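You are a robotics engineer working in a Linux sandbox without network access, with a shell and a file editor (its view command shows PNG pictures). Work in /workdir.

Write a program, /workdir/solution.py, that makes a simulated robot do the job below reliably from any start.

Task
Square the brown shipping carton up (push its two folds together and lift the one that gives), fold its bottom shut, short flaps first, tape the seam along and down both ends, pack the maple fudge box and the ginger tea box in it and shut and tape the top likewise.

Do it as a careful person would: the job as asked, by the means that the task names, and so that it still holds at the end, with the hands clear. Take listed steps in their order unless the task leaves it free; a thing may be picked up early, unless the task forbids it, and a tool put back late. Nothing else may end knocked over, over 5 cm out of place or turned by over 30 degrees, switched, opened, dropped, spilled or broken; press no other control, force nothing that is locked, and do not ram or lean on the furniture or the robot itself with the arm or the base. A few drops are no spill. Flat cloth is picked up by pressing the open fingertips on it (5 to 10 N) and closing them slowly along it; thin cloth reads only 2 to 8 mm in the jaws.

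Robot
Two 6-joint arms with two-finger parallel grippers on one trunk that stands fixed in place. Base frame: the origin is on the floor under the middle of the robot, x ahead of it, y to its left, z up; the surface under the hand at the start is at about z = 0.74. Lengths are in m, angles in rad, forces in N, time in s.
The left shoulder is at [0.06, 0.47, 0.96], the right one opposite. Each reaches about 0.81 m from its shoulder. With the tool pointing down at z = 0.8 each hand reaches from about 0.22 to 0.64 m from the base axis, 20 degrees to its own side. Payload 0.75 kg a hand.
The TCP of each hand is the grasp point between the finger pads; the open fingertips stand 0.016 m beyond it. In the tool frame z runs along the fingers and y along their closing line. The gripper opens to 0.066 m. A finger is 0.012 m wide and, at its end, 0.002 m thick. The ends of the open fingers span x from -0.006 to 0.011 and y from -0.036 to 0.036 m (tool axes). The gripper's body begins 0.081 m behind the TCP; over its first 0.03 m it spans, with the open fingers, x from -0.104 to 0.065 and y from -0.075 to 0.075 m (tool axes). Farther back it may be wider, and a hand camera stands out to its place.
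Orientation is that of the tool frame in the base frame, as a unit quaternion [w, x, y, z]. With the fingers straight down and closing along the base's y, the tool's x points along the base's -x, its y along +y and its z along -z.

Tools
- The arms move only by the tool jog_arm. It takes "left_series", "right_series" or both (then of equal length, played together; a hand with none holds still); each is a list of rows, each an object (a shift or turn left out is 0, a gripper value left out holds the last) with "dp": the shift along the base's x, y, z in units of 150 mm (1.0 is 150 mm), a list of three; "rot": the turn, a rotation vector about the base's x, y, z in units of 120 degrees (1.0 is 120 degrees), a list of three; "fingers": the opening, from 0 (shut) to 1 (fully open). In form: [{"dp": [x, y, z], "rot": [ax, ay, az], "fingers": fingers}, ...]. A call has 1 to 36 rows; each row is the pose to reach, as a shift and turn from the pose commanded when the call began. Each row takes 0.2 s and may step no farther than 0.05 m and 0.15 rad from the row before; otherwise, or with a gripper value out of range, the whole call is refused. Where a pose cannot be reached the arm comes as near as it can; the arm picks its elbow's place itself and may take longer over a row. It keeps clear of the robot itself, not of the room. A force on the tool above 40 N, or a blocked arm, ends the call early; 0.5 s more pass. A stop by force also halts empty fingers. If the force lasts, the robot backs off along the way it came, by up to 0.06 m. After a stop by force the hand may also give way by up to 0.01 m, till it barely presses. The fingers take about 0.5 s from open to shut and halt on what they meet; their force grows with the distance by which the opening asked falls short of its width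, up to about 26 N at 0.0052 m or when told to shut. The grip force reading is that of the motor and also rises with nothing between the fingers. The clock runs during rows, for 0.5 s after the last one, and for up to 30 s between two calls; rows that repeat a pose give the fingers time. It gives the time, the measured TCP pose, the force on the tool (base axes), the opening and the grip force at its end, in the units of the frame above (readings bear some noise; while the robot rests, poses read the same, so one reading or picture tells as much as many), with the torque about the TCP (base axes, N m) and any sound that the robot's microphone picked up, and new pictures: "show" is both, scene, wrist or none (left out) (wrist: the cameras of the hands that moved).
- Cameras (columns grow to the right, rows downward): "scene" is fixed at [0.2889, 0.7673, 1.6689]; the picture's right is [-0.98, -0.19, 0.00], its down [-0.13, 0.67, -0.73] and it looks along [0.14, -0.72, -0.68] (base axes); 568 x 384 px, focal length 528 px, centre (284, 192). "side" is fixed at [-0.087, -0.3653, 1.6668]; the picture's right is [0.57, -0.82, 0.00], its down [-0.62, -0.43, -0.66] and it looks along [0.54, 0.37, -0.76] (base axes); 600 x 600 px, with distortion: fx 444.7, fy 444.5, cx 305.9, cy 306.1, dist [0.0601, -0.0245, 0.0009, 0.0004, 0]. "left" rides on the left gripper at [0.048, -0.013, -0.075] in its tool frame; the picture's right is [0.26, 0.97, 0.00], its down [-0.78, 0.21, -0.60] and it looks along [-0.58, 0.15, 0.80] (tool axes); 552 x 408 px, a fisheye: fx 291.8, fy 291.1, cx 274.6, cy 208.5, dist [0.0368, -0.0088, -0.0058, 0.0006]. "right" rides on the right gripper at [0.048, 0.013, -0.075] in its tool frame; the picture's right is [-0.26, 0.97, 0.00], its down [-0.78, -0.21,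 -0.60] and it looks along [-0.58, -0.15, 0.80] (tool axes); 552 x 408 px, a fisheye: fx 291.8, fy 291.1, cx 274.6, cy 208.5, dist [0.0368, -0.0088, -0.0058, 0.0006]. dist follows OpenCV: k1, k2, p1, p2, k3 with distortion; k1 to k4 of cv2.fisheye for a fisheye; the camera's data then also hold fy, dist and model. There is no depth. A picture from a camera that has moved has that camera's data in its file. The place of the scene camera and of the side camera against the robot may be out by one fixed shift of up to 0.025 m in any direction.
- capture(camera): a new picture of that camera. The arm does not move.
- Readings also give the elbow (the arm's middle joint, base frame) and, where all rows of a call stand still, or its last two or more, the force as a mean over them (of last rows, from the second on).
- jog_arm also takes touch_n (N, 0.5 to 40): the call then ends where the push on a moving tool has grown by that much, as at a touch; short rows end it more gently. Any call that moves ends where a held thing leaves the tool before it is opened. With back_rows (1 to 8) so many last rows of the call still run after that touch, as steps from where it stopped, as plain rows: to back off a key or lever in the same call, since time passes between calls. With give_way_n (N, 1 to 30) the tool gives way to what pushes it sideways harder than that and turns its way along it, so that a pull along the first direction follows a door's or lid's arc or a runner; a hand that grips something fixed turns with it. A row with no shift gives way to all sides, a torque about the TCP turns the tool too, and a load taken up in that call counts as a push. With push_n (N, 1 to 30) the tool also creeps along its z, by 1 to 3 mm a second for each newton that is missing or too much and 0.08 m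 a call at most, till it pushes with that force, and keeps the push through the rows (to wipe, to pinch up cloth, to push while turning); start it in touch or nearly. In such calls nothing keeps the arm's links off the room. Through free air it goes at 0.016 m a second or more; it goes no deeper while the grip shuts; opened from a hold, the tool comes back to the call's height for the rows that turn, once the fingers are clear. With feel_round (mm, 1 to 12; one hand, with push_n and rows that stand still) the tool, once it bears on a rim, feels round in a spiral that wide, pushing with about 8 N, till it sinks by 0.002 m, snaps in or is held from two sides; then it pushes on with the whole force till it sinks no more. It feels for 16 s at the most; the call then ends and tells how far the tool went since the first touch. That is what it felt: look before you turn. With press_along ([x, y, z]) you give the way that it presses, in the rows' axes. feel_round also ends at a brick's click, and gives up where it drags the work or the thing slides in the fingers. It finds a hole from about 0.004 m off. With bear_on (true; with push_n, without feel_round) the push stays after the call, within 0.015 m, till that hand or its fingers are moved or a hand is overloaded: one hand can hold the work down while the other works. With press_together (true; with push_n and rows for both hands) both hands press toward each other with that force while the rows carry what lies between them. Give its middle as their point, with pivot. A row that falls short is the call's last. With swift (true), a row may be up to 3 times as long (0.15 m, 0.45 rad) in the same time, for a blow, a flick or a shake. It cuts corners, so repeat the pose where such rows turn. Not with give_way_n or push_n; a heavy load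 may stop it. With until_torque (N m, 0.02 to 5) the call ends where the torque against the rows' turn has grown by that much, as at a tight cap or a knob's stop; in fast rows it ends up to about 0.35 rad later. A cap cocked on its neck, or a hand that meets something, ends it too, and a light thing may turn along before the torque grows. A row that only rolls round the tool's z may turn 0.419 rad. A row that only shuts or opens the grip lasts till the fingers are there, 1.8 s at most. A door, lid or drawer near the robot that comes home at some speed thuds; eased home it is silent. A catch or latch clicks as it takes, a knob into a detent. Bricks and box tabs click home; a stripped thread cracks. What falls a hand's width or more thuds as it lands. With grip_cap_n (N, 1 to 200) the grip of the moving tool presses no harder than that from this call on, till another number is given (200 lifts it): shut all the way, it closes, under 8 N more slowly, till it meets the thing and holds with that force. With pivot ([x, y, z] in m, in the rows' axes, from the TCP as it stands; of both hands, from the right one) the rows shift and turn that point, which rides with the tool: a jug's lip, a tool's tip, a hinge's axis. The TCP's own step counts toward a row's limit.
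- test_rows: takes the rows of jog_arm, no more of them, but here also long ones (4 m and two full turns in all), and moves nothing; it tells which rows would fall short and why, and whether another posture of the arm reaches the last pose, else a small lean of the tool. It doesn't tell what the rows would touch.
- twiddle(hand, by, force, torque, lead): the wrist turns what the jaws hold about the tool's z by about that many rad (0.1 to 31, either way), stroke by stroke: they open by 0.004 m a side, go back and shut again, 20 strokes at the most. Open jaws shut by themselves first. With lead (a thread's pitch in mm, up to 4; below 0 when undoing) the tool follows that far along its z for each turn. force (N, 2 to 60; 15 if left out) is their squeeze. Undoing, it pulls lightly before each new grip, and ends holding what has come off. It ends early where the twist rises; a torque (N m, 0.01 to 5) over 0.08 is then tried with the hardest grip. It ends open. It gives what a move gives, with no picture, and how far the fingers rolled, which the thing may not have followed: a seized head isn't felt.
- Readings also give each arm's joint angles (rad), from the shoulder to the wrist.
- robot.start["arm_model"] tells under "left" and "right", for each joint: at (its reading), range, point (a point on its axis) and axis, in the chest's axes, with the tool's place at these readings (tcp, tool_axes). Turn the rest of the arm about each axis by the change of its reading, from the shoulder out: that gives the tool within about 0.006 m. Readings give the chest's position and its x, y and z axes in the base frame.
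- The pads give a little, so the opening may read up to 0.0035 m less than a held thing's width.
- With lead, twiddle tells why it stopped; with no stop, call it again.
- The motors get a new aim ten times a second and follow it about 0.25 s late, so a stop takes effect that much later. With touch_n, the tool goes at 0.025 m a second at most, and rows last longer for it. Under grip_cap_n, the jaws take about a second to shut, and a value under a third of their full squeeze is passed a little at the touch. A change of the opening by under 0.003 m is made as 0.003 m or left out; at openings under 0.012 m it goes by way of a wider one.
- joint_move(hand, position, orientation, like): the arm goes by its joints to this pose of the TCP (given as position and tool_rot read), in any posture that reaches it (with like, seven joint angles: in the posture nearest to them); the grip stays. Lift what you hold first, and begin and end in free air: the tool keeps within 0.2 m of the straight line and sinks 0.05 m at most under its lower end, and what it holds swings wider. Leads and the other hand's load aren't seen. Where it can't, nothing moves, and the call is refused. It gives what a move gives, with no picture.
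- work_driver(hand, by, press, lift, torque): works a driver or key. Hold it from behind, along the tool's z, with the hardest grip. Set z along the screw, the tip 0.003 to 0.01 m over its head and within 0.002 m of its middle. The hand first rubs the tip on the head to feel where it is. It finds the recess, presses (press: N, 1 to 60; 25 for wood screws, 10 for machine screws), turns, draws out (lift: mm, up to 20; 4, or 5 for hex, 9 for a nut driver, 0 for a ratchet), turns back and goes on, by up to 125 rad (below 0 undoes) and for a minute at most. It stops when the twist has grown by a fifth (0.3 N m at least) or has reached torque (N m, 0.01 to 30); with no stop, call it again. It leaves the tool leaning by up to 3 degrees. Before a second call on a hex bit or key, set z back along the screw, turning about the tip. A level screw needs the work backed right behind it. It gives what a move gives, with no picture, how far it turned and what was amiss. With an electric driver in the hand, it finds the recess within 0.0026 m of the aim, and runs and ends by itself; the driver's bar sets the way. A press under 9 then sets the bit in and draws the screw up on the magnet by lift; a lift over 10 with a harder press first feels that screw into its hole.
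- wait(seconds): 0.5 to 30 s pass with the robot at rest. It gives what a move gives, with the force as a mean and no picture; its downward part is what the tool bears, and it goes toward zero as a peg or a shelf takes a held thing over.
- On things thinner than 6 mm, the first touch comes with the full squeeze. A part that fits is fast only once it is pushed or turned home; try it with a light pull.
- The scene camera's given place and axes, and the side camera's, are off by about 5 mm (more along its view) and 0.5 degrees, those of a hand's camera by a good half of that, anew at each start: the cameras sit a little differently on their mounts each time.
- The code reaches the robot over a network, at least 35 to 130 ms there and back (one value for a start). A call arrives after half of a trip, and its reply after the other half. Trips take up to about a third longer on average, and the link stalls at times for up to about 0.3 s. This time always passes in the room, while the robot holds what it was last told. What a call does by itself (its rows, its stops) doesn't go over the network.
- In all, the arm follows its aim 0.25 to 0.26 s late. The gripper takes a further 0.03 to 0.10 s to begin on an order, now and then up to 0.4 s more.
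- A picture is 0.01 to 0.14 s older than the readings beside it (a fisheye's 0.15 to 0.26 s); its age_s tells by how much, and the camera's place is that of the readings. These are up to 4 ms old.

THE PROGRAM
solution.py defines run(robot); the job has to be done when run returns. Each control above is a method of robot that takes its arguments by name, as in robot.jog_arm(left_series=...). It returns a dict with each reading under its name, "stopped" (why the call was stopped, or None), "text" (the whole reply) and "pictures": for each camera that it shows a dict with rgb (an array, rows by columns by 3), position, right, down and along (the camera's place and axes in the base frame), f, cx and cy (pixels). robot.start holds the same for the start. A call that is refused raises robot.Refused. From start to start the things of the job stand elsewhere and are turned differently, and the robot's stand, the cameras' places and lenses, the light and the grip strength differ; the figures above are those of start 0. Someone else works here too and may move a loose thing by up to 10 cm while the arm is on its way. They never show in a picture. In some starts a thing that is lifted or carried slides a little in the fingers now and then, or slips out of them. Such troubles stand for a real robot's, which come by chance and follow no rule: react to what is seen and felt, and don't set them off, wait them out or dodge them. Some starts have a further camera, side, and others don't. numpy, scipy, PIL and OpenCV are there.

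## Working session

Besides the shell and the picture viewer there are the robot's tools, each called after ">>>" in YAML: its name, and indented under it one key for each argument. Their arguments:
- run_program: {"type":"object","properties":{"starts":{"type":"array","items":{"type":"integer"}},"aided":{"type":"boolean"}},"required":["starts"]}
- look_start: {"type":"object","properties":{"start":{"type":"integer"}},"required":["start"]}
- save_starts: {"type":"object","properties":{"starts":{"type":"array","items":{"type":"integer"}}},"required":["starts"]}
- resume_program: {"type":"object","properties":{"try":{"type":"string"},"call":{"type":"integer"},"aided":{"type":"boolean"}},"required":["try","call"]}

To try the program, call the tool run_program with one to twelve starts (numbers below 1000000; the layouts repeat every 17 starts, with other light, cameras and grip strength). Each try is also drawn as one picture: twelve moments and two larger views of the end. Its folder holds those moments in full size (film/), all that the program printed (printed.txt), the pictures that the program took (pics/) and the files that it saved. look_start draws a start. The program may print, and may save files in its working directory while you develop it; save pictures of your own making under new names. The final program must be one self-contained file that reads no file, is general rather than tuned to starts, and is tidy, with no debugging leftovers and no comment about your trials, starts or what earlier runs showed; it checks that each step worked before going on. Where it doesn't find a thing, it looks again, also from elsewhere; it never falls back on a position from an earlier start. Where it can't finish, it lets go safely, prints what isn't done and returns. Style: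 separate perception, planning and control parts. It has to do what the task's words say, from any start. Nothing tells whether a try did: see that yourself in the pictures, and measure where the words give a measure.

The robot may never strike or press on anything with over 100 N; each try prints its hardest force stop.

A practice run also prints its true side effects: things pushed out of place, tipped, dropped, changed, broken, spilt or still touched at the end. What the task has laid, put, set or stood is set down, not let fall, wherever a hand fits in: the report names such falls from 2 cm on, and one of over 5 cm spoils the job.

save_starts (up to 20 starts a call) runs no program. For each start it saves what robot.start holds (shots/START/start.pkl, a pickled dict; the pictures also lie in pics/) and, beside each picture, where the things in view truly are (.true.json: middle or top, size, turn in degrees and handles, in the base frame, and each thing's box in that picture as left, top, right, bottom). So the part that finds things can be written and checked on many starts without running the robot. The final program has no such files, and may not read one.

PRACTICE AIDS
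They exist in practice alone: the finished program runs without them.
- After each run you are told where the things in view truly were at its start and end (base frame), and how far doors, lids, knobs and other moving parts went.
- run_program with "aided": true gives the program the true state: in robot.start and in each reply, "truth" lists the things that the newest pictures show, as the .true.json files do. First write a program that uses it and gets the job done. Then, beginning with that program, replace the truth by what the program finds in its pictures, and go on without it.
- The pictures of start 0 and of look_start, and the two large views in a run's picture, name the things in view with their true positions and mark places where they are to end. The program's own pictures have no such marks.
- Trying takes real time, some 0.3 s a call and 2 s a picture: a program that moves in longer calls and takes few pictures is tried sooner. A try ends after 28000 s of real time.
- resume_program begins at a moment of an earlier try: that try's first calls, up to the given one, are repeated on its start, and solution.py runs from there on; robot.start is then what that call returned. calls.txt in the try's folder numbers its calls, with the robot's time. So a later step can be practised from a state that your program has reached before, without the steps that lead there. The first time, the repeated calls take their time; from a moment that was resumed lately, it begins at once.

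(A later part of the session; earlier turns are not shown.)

```bash
cd /workdir && cat src/d_plan.py
```

```text
# =====================================================================================
# Planning: each plan is a dict of legs, in the order in which they are followed
# =====================================================================================

Leg = namedtuple('Leg', 'left right step turn settle', defaults=((), (), 0.026, 0.1, 0))


def tip_at(point, R, grip=None, load=None, x=TIP[0], y=0.0):
    """The pose that puts a point of the fingers' ends on `point`."""
    return Way(point - R @ vec(x, y, TIP[2]), R, grip, load)


def carried(way, start, goal, t=1.0):
    """The pose of a hand that has gone along with a thing a share t of the way between two places."""
    place = start.toward(goal, t)
    return way._replace(p=place.world(start.local(way.p)), R=place.R @ start.R.T @ way.R)


def carrying(way, start, goal):
    return [carried(way, start, goal, t) for t in np.linspace(0, 1, 7)]


def facing(place, yaw):
    """The same place of a thing that looks alike after half a turn, with its yaw nearest to this one."""
    return place._replace(yaw=yaw + wrap(place.yaw - yaw, 180))


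def raised(hand, way):
    """The pose lifted above everything on the table."""
    wrist = way.backed(HAND).p - SHOULDER[hand]
    lifted = np.r_[wrist[:2] * min(1, 0.51 / norm(wrist[:2])), max(wrist[2], 0.27)]
    return way.shifted(lifted - wrist).loaded()


def within_reach(hand, way):
    """The pose with the wrist leant toward the shoulder as far as it takes to reach it."""
    axis = unit(np.cross(way.p - SHOULDER[hand], Z))
    leant = [way.turned(way.p, axis, lean) for lean in range(0, 46, 3)]
    return next((way for way in leant if reach(hand, way) < 0.58), leant[-1])


def viewpoint(hand, target, swing, radius, height, roll=0):
    """A pose that shows the target between the open fingers; the wrist is placed about the shoulder."""
    wrist = np.r_[(SHOULDER[hand] + radius * heading(swing))[:2], height]
    sight = unit(target - wrist)
    R = frame(sight, np.cross(heading(swing + 90), sight)) @ rot_z(rad(roll)) @ rot_y(rad(15))
    way = Way(wrist + HAND * R[:, 2], R, 1, ZERO)
    if inverse(hand, way)[4] > Q_MAX[4] - 0.15 and radius > 0.25:
        return viewpoint(hand, target, swing, radius - 0.02, height, roll)
    return way


def side_view(hand, target, variant=0):
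    swing, radius, height = ((12, 0.33, 1.29), (20, 0.45, 1.25), (35, 0.28, 1.33))[variant]
    return viewpoint(hand, target, swing if hand == 'right' else -swing - 18, radius + 0.04 * (hand == 'left'), height)


def top_view(hand, target, variant=0):
    to_target = (target - SHOULDER[hand])[:2]
    swing, back, roll = ((0, 0, 0), (10, 0.08, 45), (-10, 0.08, -45))[variant]
    return viewpoint(hand, target, azimuth(to_target) + swing, np.clip(norm(to_target), 0.33, 0.5) - back, 1.25, roll)


def calibration_views(hand, target):
    swing = azimuth(target - SHOULDER[hand])
    return [viewpoint(hand, target, swing + aside, *rest) for aside, *rest in
            ((0, 0.5, 1.23, 0), (-20, 0.42, 1.22, 80), (0, 0.33, 1.33, 150), (0, 0.25, 1.18, 0), (20, 0.42, 1.22, -80))]


def tray_half_width(tray):
    """How far the tray extends from its middle along the base's y."""
    return abs(tray.R[1]) @ TRAY.blocks[0].half


def plan_tray_slide(tray, goal):
    """Pinch the rim where the line of travel leaves the tray on its left, and slide it over the table."""
    line = unit((goal.p - tray.p) * np.sign(goal.y - tray.y) + 0.05 * Y)

    def on_rim(out, distance):
        along = np.cross(Z, out)
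        aside = np.clip(distance * (line @ along) / max(line @ out, 0.1), -0.06, 0.06)
        way = tip_at(tray.p + distance * out + aside * along + 0.004 * Z, frame(between(80, -out, -Z), along), 0.4, ZERO)
        return line @ out - 40 * max(0, reach('left', way) - 0.57), way

    sides = (tray.u, 0.103), (-tray.u, 0.103), (tray.v, 0.133), (-tray.v, 0.133)
    pinch = max((on_rim(*side) for side in sides), key=lambda option: option[0])[1]
    slide, down = carrying(pinch.opened(0), tray, goal), pinch.loaded(2.5 * Z)
    return dict(hover=Leg([pinch.shifted(0.07 * Z).opened(1)], settle=1),
                pinch=Leg([pinch, down] + [down.opened(0)] * 4, step=0.012),
                slide=Leg(slide, step=0.01),
                leave=Leg([slide[-1].opened(0.4)] * 3 + [slide[-1].opened(0.4).shifted(0.1 * Z)], step=0.015))


def plan_drag(flat, goal):
    """Press on the flat carton and slide it; it takes both hands to turn it."""
    def press(hand, x, y, pitch):
        inward = heading(-100 if hand == 'left' else 90)
        R = frame(between(pitch, inward, -Z), inward)
        return [tip_at(flat.toward(goal, t).at(x, y, 0.011), R, 0.3, ZERO, x=0) for t in np.linspace(0, 1, 7)]

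    paths = dict(left=press('left', -0.15, np.clip(0.4 - flat.at(-0.15, 0)[0], -0.04, 0.04), 68),
                 right=press('right', 0.06, 0.02, 75))
    if max(reach('left', way) for way in paths['left']) > 0.59:
        goal = goal._replace(yaw=flat.yaw, y=goal.y + 0.02)
        paths = dict(right=press('right', *0.08 * unit(flat.local(goal.p))[:2], 70))

    def leg(stage, **pace):
        return Leg(**{hand: stage(path) for hand, path in paths.items()}, **pace)

    return dict(hover=leg(lambda path: [path[0].shifted(0.06 * Z).opened(1)], settle=1),
                press=leg(lambda path: [path[0], path[0].loaded(4 * Z)], step=0.008),
                slide=leg(lambda path: [way.loaded(4 * Z + 2.5 * unit(path[0].p - path[-1].p)) for way in path],
                          step=0.008, turn=0.04),
                leave=leg(lambda path: [path[-1], path[-1].shifted(0.06 * Z)], step=0.015))


def plan_square(flat):
    """The left hand backs one fold while the right pushes the other, lifts it and bends it past square."""
    u = flat.u
    left_fold, hinge = flat.at(-0.185, 0), flat.at(0.035, 0, BOARD)

    def left(push, z, bearing=0):
        R = frame(between(44, u, -Z), -flat.v)
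        return tip_at(left_fold + push * u + z * Z, R, 0, bearing * Z, y=0.0025 * np.sign(R[2, 1]))

    def right(angle, radius, push=0.0, bearing=0):
        R = frame(between(50, -u, -Z), -flat.v)
        point = hinge + radius * between(angle, u, Z) - push * u
        return tip_at(point, R, 0.15, bearing * Z, y=0.0075 * np.sign(R[2, 1]))

    def lift(*stages):
        return Leg([left(push / 5, 0.001, 1) for _, push in stages],
                   [right(angle, 0.15 - angle * 7e-5, push) for angle, push in stages], step=0.005)

    return dict(hover=Leg([left(-0.015, 0.05)], [right(18, 0.173)]),
                lower=Leg([left(-0.012, 0.012)], [right(6, 0.163)], step=0.012, settle=2),
                touch=Leg([left(-0.012, 0.001, 1.5), left(0, 0.001, 1.5)],
                          [right(1.6, 0.162, 0, 1.5), right(1.9, 0.15, 0.004, 1.5)], step=0.003),
                push=lift((3, 0.03), (5, 0.045), (10, 0.045), (20, 0.036)),
                lift=lift((33, 0.02), (45, 0.02), (58, 0.012), (70, 0.012), (86, 0.01), (98, 0.01)),
                ease=Leg([left(-0.015, 0.004)], [right(108, 0.141, 0.006)], step=0.004),
                clear=Leg([left(-0.05, 0.02), left(-0.16, 0.15)], step=0.015),
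                bend=Leg(right=[right(angle, 0.146, 0.003) for angle in (118, 128) + (136,) * 40], step=0.006),
                leave=Leg(right=[right(*stage) for stage in ((125, 0.149), (110, 0.15), (95, 0.152), (80, 0.158),
                                                             (70, 0.2))], step=0.008))


def plan_stand(flat, angle, goal):
    """Pinch the upper bottom flap, tip the tube up clear of the table and stand it on its top flaps."""
    tube, shear = flat.moved(END - 0.185, 0), 2 * SIDE * np.cos(rad(angle))
    middle = tube.at(shear / 2, 0, SIDE + BOARD / 2)
    grasp = Way(tube.at(shear + 0.05, -SIDE_RIM - 0.06, 2 * SIDE * np.sin(rad(angle)) + BOARD / 2),
                frame(between(20, tube.v, -tube.u), tube.u), 0)
    slanted = grasp.turned(grasp.p, -tube.u, 15).opened(0.7)

    def tipped(t, clearance):
        rise = (SIDE + BOARD / 2) * (np.cos(rad(90 * t)) - 1) + ON_FLAPS * np.sin(rad(90 * t)) + clearance
        return carried(grasp.turned(middle, -tube.u, 90 * t).shifted(rise * Z), tube, goal, t)

    return dict(hover=Leg(right=[slanted.backed(0.06)], settle=2),
                pinch=Leg(right=[slanted] + [slanted.opened(0)] * 4, step=0.01),
                tip=Leg(right=[tipped(t, min(0.02, 0.04 * t)) for t in np.linspace(1 / 6, 1, 9)], step=0.01),
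                land=Leg(right=[tipped(1, 0.02)] * 2 + [tipped(1, -0.002)], step=0.006),
                leave=Leg(right=[tipped(1, z).opened(0.5) for z in (0, 0, 0, 0.055)], step=0.015))


def flap_push(carton, height, wall, angle, radius, aside, torque, R, grip=0, finger=0.0):
    """A fingertip on the outer face of a flap at that angle, bearing the crease's torque."""
    out, distance, rim, _ = WALLS[wall]
    out = carton.R @ out
    normal = between(angle - 90, Z, -out)
    point = carton.at(0, 0, height + rim) + distance * out + radius * between(angle, Z, -out) + 0.002 * normal
    corner = np.tanh(5 * normal @ R)
    return tip_at(point + aside, R, grip, normal * torque / radius,
                  x=TIP[0] - 0.005 * corner[0], y=finger - 0.002 * corner[1])


def plan_short_flaps(carton, height):
    """Fold both short flaps at once and in one line, as an open tube shears easily.

    Each hand straddles its flap and pushes with a pad; the open right hand then holds both down."""
    u, v = carton.u, carton.v
    holding = frame(between(75, -u, -Z), -v)
    outer = 0.034 * np.sign(holding[:, 1] @ u)

    def push(wall, angle, creep, *hand):
        torque = np.interp(angle, (0, 15, 90), (0, 0.18, 0.18))
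        return flap_push(carton, height, wall, angle, 0.058 + creep * max(angle, 0) / 90, 0.012 * v, torque, *hand)

    def left(angle):
        R = frame(between(45, between(25, u, v), -Z), -between(115, u, v))
        grip = np.interp(angle, (60, 88), (0.7, 0))
        return push(0, angle, -0.012, R, grip, -0.035 * grip * np.sign(R[2, 1]))

    def right(angle):
        return push(1, angle, 0.008, holding, 1, outer)

    hold = tip_at(carton.at(0.0226, 0.018, height + 0.0288), holding, 1, 3.5 * Z - u, y=outer)
    sweep = (-20, 0, 15, 30, 45, 60, 69, 78, 88)
    return dict(hover=Leg([left(-28).shifted(0.05 * Z)], [right(-28).shifted(0.05 * Z)], settle=1),
                lower=Leg([left(-22)], [right(-22)], step=0.015, settle=1),
                fold=Leg([left(a) for a in sweep], [right(a) for a in sweep], step=0.007),
                hold=Leg([left(93)], [hold], step=0.004, settle=1),
                clear=Leg([left(93).shifted(d).loaded() for d in (0.02 * Z - 0.01 * u, 0.11 * Z - 0.03 * u)], step=0.015),
                leave=Leg(right=[hold.shifted(d).loaded() for d in (0.03 * Z, 0.13 * Z + 0.035 * u)], step=0.015))


def plan_first_long_flap(carton, height, rest, goal):
    """Pinch the end of the long flap that rests at the given angle, fold it, and slide the carton by it."""
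    hinge = carton.at(-0.094, -SIDE, height + SIDE_RIM)

    def at(angle, grip=0):
        return Way(hinge + 0.058 * Z, frame(between(25, carton.u, -Z), -Z), grip, ZERO).turned(hinge, -carton.u, angle)

    released = carried(at(45, 0.3), carton, goal)
    return dict(hover=Leg([at(rest, 0.7).backed(0.06)], settle=1),
                pinch=Leg([at(rest, 0.7)] + [at(rest)] * 4, step=0.012),
                fold=Leg([at(angle) for angle in np.linspace(rest, 80, 7)], step=0.007),
                ease=Leg([at(65), at(55)]),
                slide=Leg(carrying(at(55), carton, goal), step=0.01),
                leave=Leg([released.opened(0)] + [released] * 3 + [released.backed(0.06)], step=0.01))


def long_flap_sweep(carton, height, wall, rest, aside, R):
    """The stages of a fingertip that folds a long flap flat and holds it so, to set its crease."""
    def at(angle):
        return flap_push(carton, height, wall, angle, 0.058, aside, np.interp(angle - rest, (0, 50), (0, 0.5)), R)

    start, back = at(rest - 20), at(35).loaded()
    return dict(hover=[start.shifted(0.05 * Z)], lower=[start],
                fold=[at(angle) for angle in np.linspace(rest, 90, 7)] + [at(90)] * 25,
                leave=[at(65).loaded(), back, back.shifted(0.06 * Z)])


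SWEEP_PACE = dict(hover={}, lower=dict(step=0.015, settle=1), fold=dict(step=0.007), leave=dict(step=0.015))


def plan_second_long_flap(carton, height):
    right = long_flap_sweep(carton, height, 3, 0, -0.01 * carton.u, frame(between(50, -carton.u, -Z), -carton.v))
    return {stage: Leg(right=right[stage], **pace) for stage, pace in SWEEP_PACE.items()}


def plan_crease(carton, height, rest):
    """Press both long flaps flat at once, each hand from its own side."""
    left, right = (long_flap_sweep(carton, height, wall, rest, ZERO, frame(between(42, inward, -Z), -carton.u))
                   for wall, inward in ((3, -carton.v), (2, carton.v)))
    return {stage: Leg(left[stage], right[stage], **pace) for stage, pace in SWEEP_PACE.items()}


# The tape gun, in its own axes about its middle; the tool's axes in the gun's.
GUN_WEIGHT, GUN_HALF_WIDTH = 4.5, 0.029
GUN_MASS_CENTRE, ROLLER, GUN_GRASP = vec(0.02, -0.005, 0), vec(0.137, -0.051, 0), vec(-0.055, -0.017, 0.004)
GUN_GRASP_AXES = frame(-Z, -X)


def gun_pose(grasp, roller, travel, lean, force=ZERO, pry=0):
    """The hand's pose for a place of the roller, the handle leaning along the travel.

    The jaws alone cannot press the roller sideways; twisted by `pry` they act as a spring that does."""
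    x, y = -between(lean, Z, travel), -between(lean, travel, -Z)
    G = np.c_[x, y, np.cross(x, y)]
    weight = -GUN_WEIGHT * Z
    torque = np.cross(G @ (ROLLER - grasp), force) + np.cross(G @ (GUN_MASS_CENTRE - grasp), weight)
    return Way(roller + G @ (grasp - ROLLER), G @ GUN_GRASP_AXES @ rot_z(rad(pry)), 0, np.r_[force + weight, torque])


def gun_grip(gun, grasp=GUN_GRASP):
    """The hand on the handle of the gun that lies on its side."""
    return Way(gun.world(grasp + GUN_HALF_WIDTH * Z), gun.R @ GUN_GRASP_AXES, 0, ZERO)


def gun_lift(gun, grasp):
    """The slide to where the wrist has room, then the roll over the gun's lower edge until it hangs."""
    free = Place(min(gun.x, 0.46), np.clip(gun.y, -0.53, -0.42), np.clip(gun.yaw, -25, -3))
    rolled = [gun_grip(free, grasp).turned(free.at(0, -0.05), free.u, angle).shifted(z * Z).loaded(-weight * Z)
              for angle, z, weight in ((0, 0, 0), (20, 0, 2), (40, 0, 2), (62, 0.002, 2.5), (70, 0.03, 4), (85, 0.08, 5))]
    hanging = gun_pose(grasp, free.p + (0.03, 0.05, 0.11), -free.u, 20)
    return carrying(gun_grip(gun, grasp), gun, free), rolled + [hanging]


def plan_take_gun(gun):
    slide, lift = gun_lift(gun, GUN_GRASP)
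    return dict(hover=Leg(right=[slide[0].opened(0.8).shifted(0.06 * Z)], settle=2),
                grasp=Leg(right=[slide[0].opened(0.8)] + slide[:1] * 5, step=0.012),
                slide=Leg(right=slide, step=0.012),
                lift=Leg(right=lift[:-1], step=0.012, turn=0.07),
                hang=Leg(right=lift[-1:]))


def plan_return_gun(gun, grasp):
    slide, lift = gun_lift(gun, grasp)
    return dict(bring=Leg(right=lift[:-3:-1]),
                lay=Leg(right=lift[-3::-1], step=0.01, turn=0.07),
                slide=Leg(right=slide[::-1], step=0.012),
                leave=Leg(right=[slide[0].opened(0.8).shifted(z * Z) for z in (0, 0, 0, 0, 0.12)], step=0.02))


def plan_fetch_gun(gun, home):
    """Slide a gun that lies astray back to its place, and turn it there."""
    there, home = home._replace(yaw=gun.yaw), home._replace(yaw=gun.yaw + np.clip(wrap(home.yaw - gun.yaw), -125, 125))

    def path(grip):
        ways = carrying(grip, gun, there) + carrying(carried(grip, gun, there), there, home)
        return [within_reach('right', way) for way in ways]

    grip = gun_grip(gun)
    slide = max(path(grip), path(grip.turned(grip.p, Z, 180)), key=lambda ways: posture('right', ways, 0)[1])
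    return dict(hover=Leg(right=[slide[0].opened(1).shifted(0.06 * Z)], settle=2),
                grasp=Leg(right=[slide[0].opened(1)] + slide[:1] * 5, step=0.012),
                slide=Leg(right=slide, step=0.012),
                leave=Leg(right=[slide[-1].opened(0.8).shifted(z * Z) for z in (0, 0, 0, 0, 0.12)], step=0.02))


def plan_close_seam(carton, height):
    """The open left hand wedges both long flaps down at the seam's near end."""
    R = frame(between(50, carton.u, -Z), -Z)

    def press(z, grip, force):
        return tip_at(carton.at(-0.075, 0, height + LID + z), R, grip, force * Z, x=0.005)

    down = press(0.001, 0.45, 13)
    return dict(hover=Leg([press(0.07, 1, 0)], settle=1),
                press=Leg([press(0.045, 1, 0), press(0.02, 1, 8), press(0.008, 0.8, 11), down], step=0.006),
                leave=Leg([down.shifted(d).loaded() for d in (ZERO, 0.04 * Z, 0.04 * Z, 0.05 * Z + 0.2 * carton.v)],
                          step=0.015))


def plan_steady(carton, height):
    """The left hand holds the carton down beside the taped seam."""
    R = frame(between(45, between(20, -carton.v, carton.u), -Z), Z)
    touch = tip_at(carton.at(0.03, 0.04, height + LID), R, 1, ZERO, x=-0.002)
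    return dict(hover=Leg([touch.shifted(0.05 * Z + 0.12 * carton.v), touch.shifted(0.05 * Z),
                           touch.shifted(0.015 * Z)], settle=1),
                press=Leg([touch, touch.loaded(10 * Z)], step=0.004),
                leave=Leg([touch, touch.shifted(0.05 * Z), touch.shifted(0.05 * Z + 0.1 * carton.v)]))


def plan_tape(carton, height, grasp):
    """Roll one strip up the far wall, along the seam toward the robot and down the near wall."""
    d = -carton.u
    wedge = plan_close_seam(carton, height)['press'].left[-1]
    steady = plan_steady(carton, height)['press'].left[-1]

    def roller(x, z, lean, force=ZERO, pry=0):
        return gun_pose(grasp, carton.at(END + 0.002 - x, 0, height + LID + z), d, lean, force, pry)

    def leg(*right, left=(), step=0.004, turn=0.05, settle=0):
        return Leg(left, right, step, turn, settle)

    far, far_pry, near, near_pry = 13, 20, 61, -18
    return dict(
        bring=leg(roller(-0.03, 0.05, far).shifted(-0.2 * Y), step=0.026, turn=0.1),
        behind=leg(roller(-0.026, 0.04, far + 5), roller(-0.023, -0.052, far), step=0.015, settle=2),
        far_press=leg(roller(-0.012, -0.052, far, -3 * d), roller(-0.012, -0.052, far, -6 * d, far_pry),
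                      left=[wedge, wedge.loaded(13 * Z + 3 * d)], step=0.003),
        far_wall=leg(roller(-0.012, -0.007, far, -6 * d, far_pry)),
        far_ease=leg(roller(-0.012, -0.007, far, -2.5 * d), left=[wedge]),
        far_edge=leg(roller(-0.012, 0.027, far, -1.5 * d), roller(0.016, 0.025, far), roller(0.016, 0.012, far, 6 * Z),
                     roller(0.03, 0.012, 10, 7 * Z)),
        first_half=leg(roller(0.1, 0.012, 3, 7 * Z), step=0.005),
        second_half=leg(roller(0.18, 0.012, 25, 7 * Z), roller(0.21, 0.012, 40, 7 * Z), step=0.008, turn=0.1),
        near_edge=leg(roller(0.222, 0.012, 42, 7 * Z), roller(0.238, 0.012, 45, 6 * Z),
                      roller(0.24, -0.012, near, d), turn=0.1),
        near_press=leg(roller(0.24, -0.012, near, 2 * d), roller(0.24, -0.012, near, 6 * d, near_pry),
                       left=[steady.loaded(10 * Z - 2 * d)]),
        near_wall=leg(roller(0.24, -0.05, near, 6 * d, near_pry)),
        near_ease=leg(roller(0.243, -0.048, near - 5), left=[steady]),
        tear=leg(roller(0.26, -0.05, 25), roller(0.29, -0.05, 10), roller(0.29, 0.06, 10), step=0.015, turn=0.1),
        leave=leg(roller(0.1, 0.07, 10).shifted(-0.3 * Y), step=0.02))


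def plan_turn_over(carton, goal):
    """Squeeze the long walls between both open hands, lift, roll half a turn and set the carton down."""
    start, top, end = carton.at(0, 0, ON_FLAPS + 0.002), carton.at(0, 0, 0.21), goal.at(0, 0, ON_BOTTOM - 0.002)

    def hand(side, middle, roll, pitch=0, gap=0.0, force=7):
        out = side * carton.v
        R = rot(side * carton.u * rad(pitch)) @ rot(-carton.v * rad(roll)) @ frame(-out, Z)
        return tip_at(middle + (SIDE + BOARD / 2 + gap) * out, R, 1, force * out, x=TIP[0] - pitch / 4000)

    def leg(*stages, **pace):
        return Leg([hand(1, *stage) for stage in stages], [hand(-1, *stage) for stage in stages], **pace)

    return dict(hover=leg((start, 0, 0, 0.04, 0), settle=2),
                squeeze=leg((start, 0, 0, 0, 0), (start, 0), step=0.006),
                lift=leg((start + 0.03 * Z, 0), (top, 0), step=0.01),
                roll=leg((top, 90), (top, 180)),
                lower=leg((end + 0.06 * Z, 180), step=0.01),
                land=leg((end - 0.002 * Z, 180, 20), (end, 180, 20, 0, 0), step=0.005),
                leave=leg((end, 180, 20, 0.02, 0), (end + 0.18 * Z, 180, 30, 0.04, 0), step=0.02))


def plan_swing(carton, height, goal):
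    """Pinch the upright long flap on the right and slide the carton round."""
    pinch = Way(carton.at(0, -SIDE, height + 0.12), frame(-Z, -carton.u), 0)
    slide = carrying(pinch, carton, goal)
    return dict(hover=Leg(right=[pinch.opened(0.6).shifted(0.05 * Z)], settle=1),
                pinch=Leg(right=[pinch.opened(0.6)] + [pinch] * 4, step=0.012),
                slide=Leg(right=slide, step=0.012),
                leave=Leg(right=[slide[-1].opened(0.5).shifted(z * Z) for z in (0, 0, 0, 0.05)], step=0.012))


def plan_push_aside(carton, distance):
    """Push the packed carton to the right, low on its wall, with both fingertips."""
    touch = tip_at(carton.at(0, SIDE + BOARD / 2, 0.04), frame(between(40, -carton.v, -Z), -Z), 1, ZERO, x=-0.001)
    pushed = touch.shifted(-distance * carton.v)
    return dict(hover=Leg([touch.shifted(0.04 * carton.v + 0.03 * Z)], settle=1),
                push=Leg([touch, touch.loaded(2 * carton.v), pushed.loaded(2 * carton.v)], step=0.008),
                leave=Leg([pushed.backed(0.06)], step=0.015))


def plan_pack(box, shape, carton, side):
    """Take a box by its top and stand it beside a long wall, the hand leaning away from that wall's flap."""
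    box, tall = facing(box, -45), 2 * shape.blocks[0].half[2]
    grasp = Way(box.at(0, 0, tall + 0.008), frame(-Z, -box.u), 0)
    floor = carton.at(0, side * 0.032, 2 * BOARD)
    stood = Way(floor + (tall + 0.004) * Z, frame(-Z, -carton.u), 0)
    stood = stood.turned(floor - side * 0.025 * carton.v, side * carton.u, 10)
    over = stood.turned(stood.p, -carton.v, 20).shifted(0.21 * Z - 0.01 * carton.u)
    released = stood.shifted(0.002 * Z).opened((2 * shape.blocks[0].half[1] + 0.008) / OPENING)
    return dict(hover=Leg([grasp.opened(1).shifted(0.05 * Z)], settle=2),
                lower=Leg([grasp.opened(1)], step=0.012, settle=1),
                grasp=Leg([grasp] * 7),
                lift=Leg([grasp.shifted(0.015 * Z)] * 2, step=0.008),
                carry=Leg([grasp.shifted(0.12 * Z), within_reach('left', grasp.shifted(0.21 * Z).toward(over, 0.3)), over,
                           stood.turned(stood.p, -carton.v, 12).shifted(0.1 * Z)], step=0.02, settle=1),
                stand=Leg([stood.shifted(0.002 * Z)], step=0.008),
                leave=Leg([released] * 4 + [within_reach('left', released.shifted(0.135 * Z))], step=0.015))
```

```bash
cd /workdir && cat src/c_things.py src/e_ctl.py
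```

```text
# ---- The things of the job, each in its own axes with z from the table up ----

# The carton's state: the angle between its walls and, once it stands, its middle's height and its flaps' angles.
Form = namedtuple('Form', 'wall height flaps', defaults=(None, (0, 0, 0, 0)))


def grid(xs, ys, z):
    return [(x, y, z) for x in xs for y in ys]


def flat_carton():
    """The folded carton about its middle, x from its left fold to its right one."""
    def top(x, y):
        return x - 0.185, y, min(0.0122, 0.007 + 0.035 * x)

    marks = [(top(0.15, a), top(0.15, b), True) for a, b in ((-0.118, -0.055), (-0.042, 0.042), (0.055, 0.118))]
    for side in (-1, 1):
        for start, end, crease, fold in ((0.008, 0.144, 0.047, 0.002), (0.156, 0.362, 0.0505, 0.368)):
            marks += [(top(start, side * crease), top(end, side * crease), True),
                      (top(start, side * (crease + 0.0762)), top(end, side * (crease + 0.0762)), False),
                      (top(fold, side * 0.055), top(fold, side * 0.12), False)]
    return Shape('brown', grid((-0.15, -0.08, 0, 0.08, 0.15), (-0.09, 0, 0.09), 0.01), [], marks, Form(2))


def treat_box(size, colour):
    half = vec(*size) / 2
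    spots = grid(np.linspace(-0.8, 0.8, 5) * half[0], (-0.6 * half[1], 0.6 * half[1]), size[2] + 0.004)
    return Shape(colour, spots, [Block(vec(0, 0, half[2] + 0.004), half)])


FLAT = flat_carton()
TRAY = Shape('green', grid((-0.092, 0.092), np.linspace(-0.12, 0.12, 5), 0.004)
             + grid((-0.04, 0.04), (-0.12, 0.12), 0.004), [Block(vec(0, 0, 0.0055), vec(0.105, 0.135, 0.0055))])
FUDGE = treat_box((0.135, 0.048, 0.072), 'orange')
TEA = treat_box((0.125, 0.052, 0.070), 'purple')


def polygon(corners):
    return [(a, b, False) for a, b in zip(corners, np.roll(corners, 1, 0))]


def ring(x, y, z, radius):
    angles = np.linspace(0, 360, int(radius / 0.0015), endpoint=False)
    return polygon([vec(x, y, z) + radius * heading(angle) for angle in angles])


def leaflet():
    """The leaning instruction sheet with its boldest drawings, about the middle of its foot."""
    sheet = np.array([X, between(31, Z, Y)]) / 1000
    box = np.array([(5, 78), (36, 103), (97, 80), (97, 54), (69, 28), (6, 51)])
    outlines = ([(-215, -3), (215, -3), (215, 302), (-215, 302)], box, box - (104, 0),
                [(-199, 232), (-114, 200), (-114, 140), (-199, 173)], [(109, 30), (201, 30), (201, 91), (109, 91)])
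    spots = [(x, s) for x in (-160, -60, 40, 140) for s in (12, 125, 262)]
    return Shape('white', spots @ sheet, [], [mark for corners in outlines for mark in polygon(corners @ sheet)])


LEAFLET = leaflet()
HANDLE = Block(vec(-0.0935, -0.017, 0.029), vec(0.06, 0.0105, 0.015))
GUN = Shape('red', grid((-0.14, -0.11, -0.08, -0.05), (-0.017,), 0.04) + grid((0.015, 0.05), (-0.01, 0.025), 0.054),
            [HANDLE], ring(0.0315, 0.0085, 0.053, 0.054) + ring(0.0315, 0.0085, 0.053, 0.038)
            + ring(0.138, -0.0515, 0.054, 0.012))

BOARD, FLAP = 0.0035, 0.0755
END, SIDE = 0.112, 0.0765                    # from the carton's middle to its short and long walls
END_RIM, SIDE_RIM = 0.047, 0.0505            # from its middle up to their flaps' creases
LID = SIDE_RIM + BOARD / 2                   # from its middle up to the shut top
ON_FLAPS, ON_BOTTOM = SIDE_RIM + FLAP, LID   # height of its middle when it stands so
WALLS = ((-X, END, END_RIM, SIDE), (X, END, END_RIM, SIDE), (-Y, SIDE, SIDE_RIM, END), (Y, SIDE, SIDE_RIM, END))
OPEN, CREASED, SHUT = (0, 0, 0, 0), (87, 87, 42, 42), (90, 90, 90, 90)


def panel(edge, along, length, across, half_width):
    """A piece of board that extends from the middle of one of its edges."""
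    return Block(edge + along * length / 2, vec(length / 2, half_width, 1e-4),
                 np.c_[along, across, np.cross(along, across)])


def lying_tube(angle):
    """The flat carton with its short walls raised to the given angle."""
    rise = between(angle, X, Z)
    foot = vec(-0.185, 0, BOARD / 2)
    top = foot + 2 * SIDE * rise
    blocks = [panel(corner, X, 2 * END, Y, ON_FLAPS) for corner in (foot, top)]
    blocks += [panel(corner, rise, 2 * SIDE, Y, END_RIM + FLAP) for corner in (foot, foot + 2 * END * X)]
    creases = [(top + (0.005, y, 0.002), top + (0.22, y, 0.002), True) for y in (-SIDE_RIM, SIDE_RIM)]
    return Shape('brown', top + grid((0.03, 0.11, 0.19), (-0.09, 0, 0.09), 0), blocks, creases, Form(angle))


def standing_carton(height, flaps, wall=90):
    """The carton with x along its seam; blocks 0-3 are the upper flaps, folded by the given angles."""
    across = heading(wall)
    upper, walls = [], []
    for angle, (out, distance, rim, half) in zip(flaps, WALLS):
        foot = distance * (out[0] * X + out[1] * across)
        along = out[0] * across - out[1] * X
        upper.append(panel(foot + (height + rim) * Z, between(angle, Z, np.cross(Z, along)), FLAP, along, half - 0.003))
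        walls.append(panel(foot, Z, height + rim, along, half))
    spots = grid((-0.1, 0, 0.1), (-0.07, 0.07), height + LID)
    return Shape('brown', spots, upper + walls, form=Form(wall, height, flaps))


def carton_shape(form):
    if form.height:
        return standing_carton(form.height, form.flaps, form.wall)
    return lying_tube(form.wall) if form.wall > 6 else FLAT


def measure_walls(views, seen):
    form = seen.shape.form
    return best(fit(views, carton_shape(form._replace(wall=form.wall + more)), seen.place) for more in range(-4, 5, 2))


def measure_flaps(views, seen):
    """The sighting with the long flaps at the angles seen; one that does not show keeps the angle expected."""
    form, angles = seen.shape.form, np.arange(0, 91, 2)

    def evidence(view, shape, flap):
        edges = shape.edges(view, seen.place)
        borne, shown = support(view, edges, seen.place)
        return (borne - 0.35 * shown)[edges.part == flap].sum()

    for i in (2, 3):
        forms = [form._replace(flaps=(*form.flaps[:i], angle, *form.flaps[i + 1:])) for angle in angles]
        scores = [sum(evidence(view, shape, i) for view in views) for shape in map(carton_shape, forms)]
        form = forms[np.argmax(scores + 2 * np.exp(-((angles - form.flaps[i]) / 10) ** 2))]
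    return fit(views, carton_shape(form), seen.place)


def tape_cover(views, place, height):
    """The share of the seam's length with tape on both its sides; tape is more vivid than the board."""
    lid = np.reshape(grid(np.linspace(-0.095, 0.095, 20), (-0.055, -0.007, 0.007, 0.055), height + LID), (20, 4, 3))
    taped = []
    for view in views:
        pixels = view.project(place.world(lid))
        saturation = sample(view.hsv, pixels)[..., 1]
        bare = np.median(saturation[:, [0, 3]])
        taped.append(((saturation > bare + 0.1) & (sample(view.free, pixels) > 0))[:, 1:3].all(1))
    return np.any(taped, 0).mean()


def handle_slip(view):
    """How far the held gun has slid forward, from where its red handle meets the yellowish roll."""
    slips = np.arange(-0.02, 0.04, 0.0005)
    lines = np.array([[(-0.03 - slip, y, -0.011) for slip in slips] for y in (-0.003, -0.001, 0.001)])
    red, green, blue = sample(view.rgb, view.project_held(lines)).mean(0).T
    rise = np.convolve((green - blue) / (red + 20), [1] * 5 + [-1] * 5, 'valid')
    return slips[rise.argmax() + 5]


# =====================================================================================
# Control: following plans with soft, lagging arms
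# =====================================================================================

JOINT_STIFFNESS = vec(65, 190, 220, 70, 150, 15)
GENTLE_GRIP, FULL_GRIP = 10, 200


class Setback(Exception):
    """A step did not come out as planned."""


def require(condition, complaint):
    if not condition:
        raise Setback(complaint)


class Arm:
    """One arm's readings and calibration, and the commands that bring its soft joints to a pose."""

    def __init__(self, hand, reply):
        self.hand, self.calibration = hand, Calibration(hand)
        self.trim, self.travel, self.load = ZERO, np.zeros(6), np.zeros(6)
        self.read(reply)
        self.restart()

    def read(self, reply):
        w, x, y, z = reply[self.hand + '_tool_rot']
        self.reading = Way(vec(*reply[self.hand + '_position']), Rotation.from_quat([x, y, z, w]).as_matrix())
        self.q = inverse(self.hand, self.reading, np.delete(reply[self.hand + '_joint angles'], 2))
        self.gap = reply[self.hand + '_finger_gap']

    def restart(self):
        """Go on from where the arm has got to."""
        self.command, self.aim, self.q_aim = self.reading, self.pose, self.q + self.calibration.joints
        self.load = np.zeros(6)

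    @property
    def pose(self):
        return self.calibration.pose(self.q)

    def _give(self):
        """How far the joints stay from their command, from friction, weight and the expected load."""
        q = self.q_aim
        fore = rot_y(q[1] + q[2])
        twist = fore @ rot_z(SENSE[self.hand] * q[3])
        tool = HAND * (twist @ rot_y(q[4]))[:, 2]
        moment = np.cross(tool, -Z)
        upper, lower = (rot_y(q[1]) @ UPPER_ARM)[0], FOREARM * fore[0, 2]
        droop = vec(0, 0, 0, 65 * moment @ fore[:, 2], 22 * moment @ twist[:, 1], 0)
        rising = vec(-1.2, 4.5, 2, -3, -4, -2.5)
        falling = vec(1.2, 70 * upper + 66 * lower + 27 * tool[0], 55 * lower + 4 * tool[0], 3, 4, 2.5)
        friction = (rising + falling + self.travel * (rising - falling)) / 2
        return (droop + friction) / 1000 + jacobian(self.hand, q).T @ self.load / JOINT_STIFFNESS

    def order(self, way, near=None):
        """The pose to command so that the tool arrives at `way`."""
        q = inverse(self.hand, self.calibration.on_arm(way.shifted(self.trim)), self.q_aim if near is None else near)
        self.travel = np.clip(self.travel + (q - self.q_aim) / 0.002, -1, 1)
        self.q_aim, self.aim = q, way
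        return forward(self.hand, q - self.calibration.joints - self._give()).opened(way.grip)

    def steps_to(self, way, leg):
        change = 0 if way.load is None else norm(way.load[:3] - self.load[:3]) / 2.01
        return int(np.ceil(max(1, change, self.aim.distance(way, leg.step, leg.turn))))

    def rows_to(self, way, count):
        start, load = self.aim, self.load
        end_load = load if way.load is None else np.pad(way.load, (0, 6 - len(way.load)))
        rows = []
        for t in np.arange(1, count + 1) / count:
            self.load = load + t * (end_load - load)
            rows.append(self.order(start.toward(way, t)))
        return rows


class Rig:
    """Both arms and their cameras."""

    def __init__(self, robot):
        self.robot = robot
        self.arms = {hand: Arm(hand, robot.start) for hand in SHOULDER}
        self.left, self.right = self.arms['left'], self.arms['right']

    def call(self, tool, **arguments):
        try:
            reply = getattr(self.robot, tool)(**arguments)
        except self.robot.Refused as refusal:
            raise Setback(f'the robot refused a move ({refusal})') from refusal
        if 'left_position' in reply:
            for arm in self.arms.values():
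                arm.read(reply)
        return reply

    def _jog(self, arms, rows, **options):
        """Send rows, each a commanded pose per arm, in as many calls as it takes; returns the replies' text."""
        fine, last = [], [arm.command for arm in arms]
        for row in rows:
            count = int(max(a.distance(b, 0.048, 0.145) for a, b in zip(last, row))) + 1
            fine += [[a.toward(b, (i + 1) / count) for a, b in zip(last, row)] for i in range(count)]
            last = row
        text = ''
        while fine:
            series = {arm.hand + '_series': [] for arm in arms}
            for count, row in enumerate(fine[:36], 1):
                for arm, way in zip(arms, row):
                    entry = dict(dp=((way.p - arm.command.p) / 0.15).tolist(),
                                 rot=(rotvec(way.R @ arm.command.R.T) / rad(120)).tolist())
                    series[arm.hand + '_series'].append(entry if way.grip is None else dict(entry, fingers=float(way.grip)))
                if any(arm.command.distance(way, np.inf, 2.0) > 1 for arm, way in zip(arms, row)):
                    break
            reply = self.call('jog_arm', **series, **options)
            fine, text = fine[count:], text + reply['text']
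            for arm, way in zip(arms, row):
                arm.command = way
            if reply['stopped'] or 'out of reach' in reply['text']:
                for arm in arms:
                    arm.restart()
                raise Setback(f"a move ended early ({reply['stopped'] or 'out of reach'})")
        return text

    def follow(self, *legs, **options):
        text = ''
        for leg in legs:
            arms, paths = zip(*[(arm, path) for arm, path in zip((self.left, self.right), leg) if path])
            rows = []
            for i in range(max(map(len, paths))):
                ways = [path[min(i, len(path) - 1)] for path in paths]
                count = max(arm.steps_to(way, leg) for arm, way in zip(arms, ways))
                rows += zip(*[arm.rows_to(way, count) for arm, way in zip(arms, ways)])
            text += self._jog(arms, rows, **options)
            for _ in range(leg.settle):
                self._settle(arms)
        return text

    def _settle(self, arms):
        astray = [arm for arm in arms if norm(arm.aim.p - arm.pose.p) > 0.0015]
        for arm in astray:
            arm.trim = np.clip(arm.trim + 0.8 * (arm.aim.p - arm.pose.p), -0.015, 0.015)
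        if astray:
            self._jog(astray, [[arm.order(arm.aim) for arm in astray]])

    def rise(self, *hands):
        """Lift the hands straight out of the work."""
        ways = {hand: raised(hand, self.arms[hand].aim) for hand in hands}
        ways = {hand: [way] for hand, way in ways.items() if way.p[2] > self.arms[hand].aim.p[2] + 0.055}
        if ways:
            self.follow(Leg(**ways, step=0.035))

    def withdraw(self, hand):
        """Loosen the fingers, draw them back from whatever they touch and lift the hand."""
        arm = self.arms[hand]
        loose = arm.pose.opened(min(1, (arm.gap + 0.02) / OPENING)).loaded()
        self.follow(Leg(**{hand: [loose] * 4 + [loose.backed(0.04)]}, step=0.012), grip_cap_n=FULL_GRIP)
        self.rise(hand)

    def swing_to(self, hand, path):
        """Go by the joints to the path's first pose, in the posture that suits the whole path."""
        arm = self.arms[hand]
        if arm.aim.distance(path[0], 0.002, 0.01) < 1 and len(path) == 1:
            return
        self.rise(hand)
        q = posture(hand, path, arm.q)[0]
        arm.trim, arm.load = ZERO, np.zeros(6)
        command = arm.order(path[0].opened(None), q)
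        x, y, z, w = Rotation.from_matrix(command.R).as_quat().tolist()
        try:
            reply = self.call('joint_move', hand=hand, position=command.p.tolist(), orientation=[w, x, y, z],
                              like=np.insert(q - arm.calibration.joints, 2, 0).tolist())
            if reply['stopped']:
                raise Setback(f"a move ended early ({reply['stopped']})")
        except Setback:
            arm.restart()
            raise
        arm.command = command

    def enter(self, plan, *later):
        """Come down from above to the plan's `hover` leg, in postures that suit the later plans too."""
        for hand in SHOULDER:
            if getattr(plan['hover'], hand):
                path = [way for each in (plan, *later) for leg in each.values() for way in getattr(leg, hand)]
                self.swing_to(hand, [raised(hand, path[0])] + path)
        self.follow(plan['hover'])

    def look(self, *hands):
        self.call('wait', seconds=0.5)
        return [View(self.call('capture', camera=hand)['pictures'][hand], self.arms[hand]) for hand in hands]

    def look_from(self, **poses):
        self.rise(*poses)
        for hand, way in poses.items():
            self.swing_to(hand, [way])
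        shut = {hand: [way] * 3 for hand, way in poses.items() if self.arms[hand].gap < 0.064}
        if shut:
            self.follow(Leg(**shut))
        return self.look(*poses)
```

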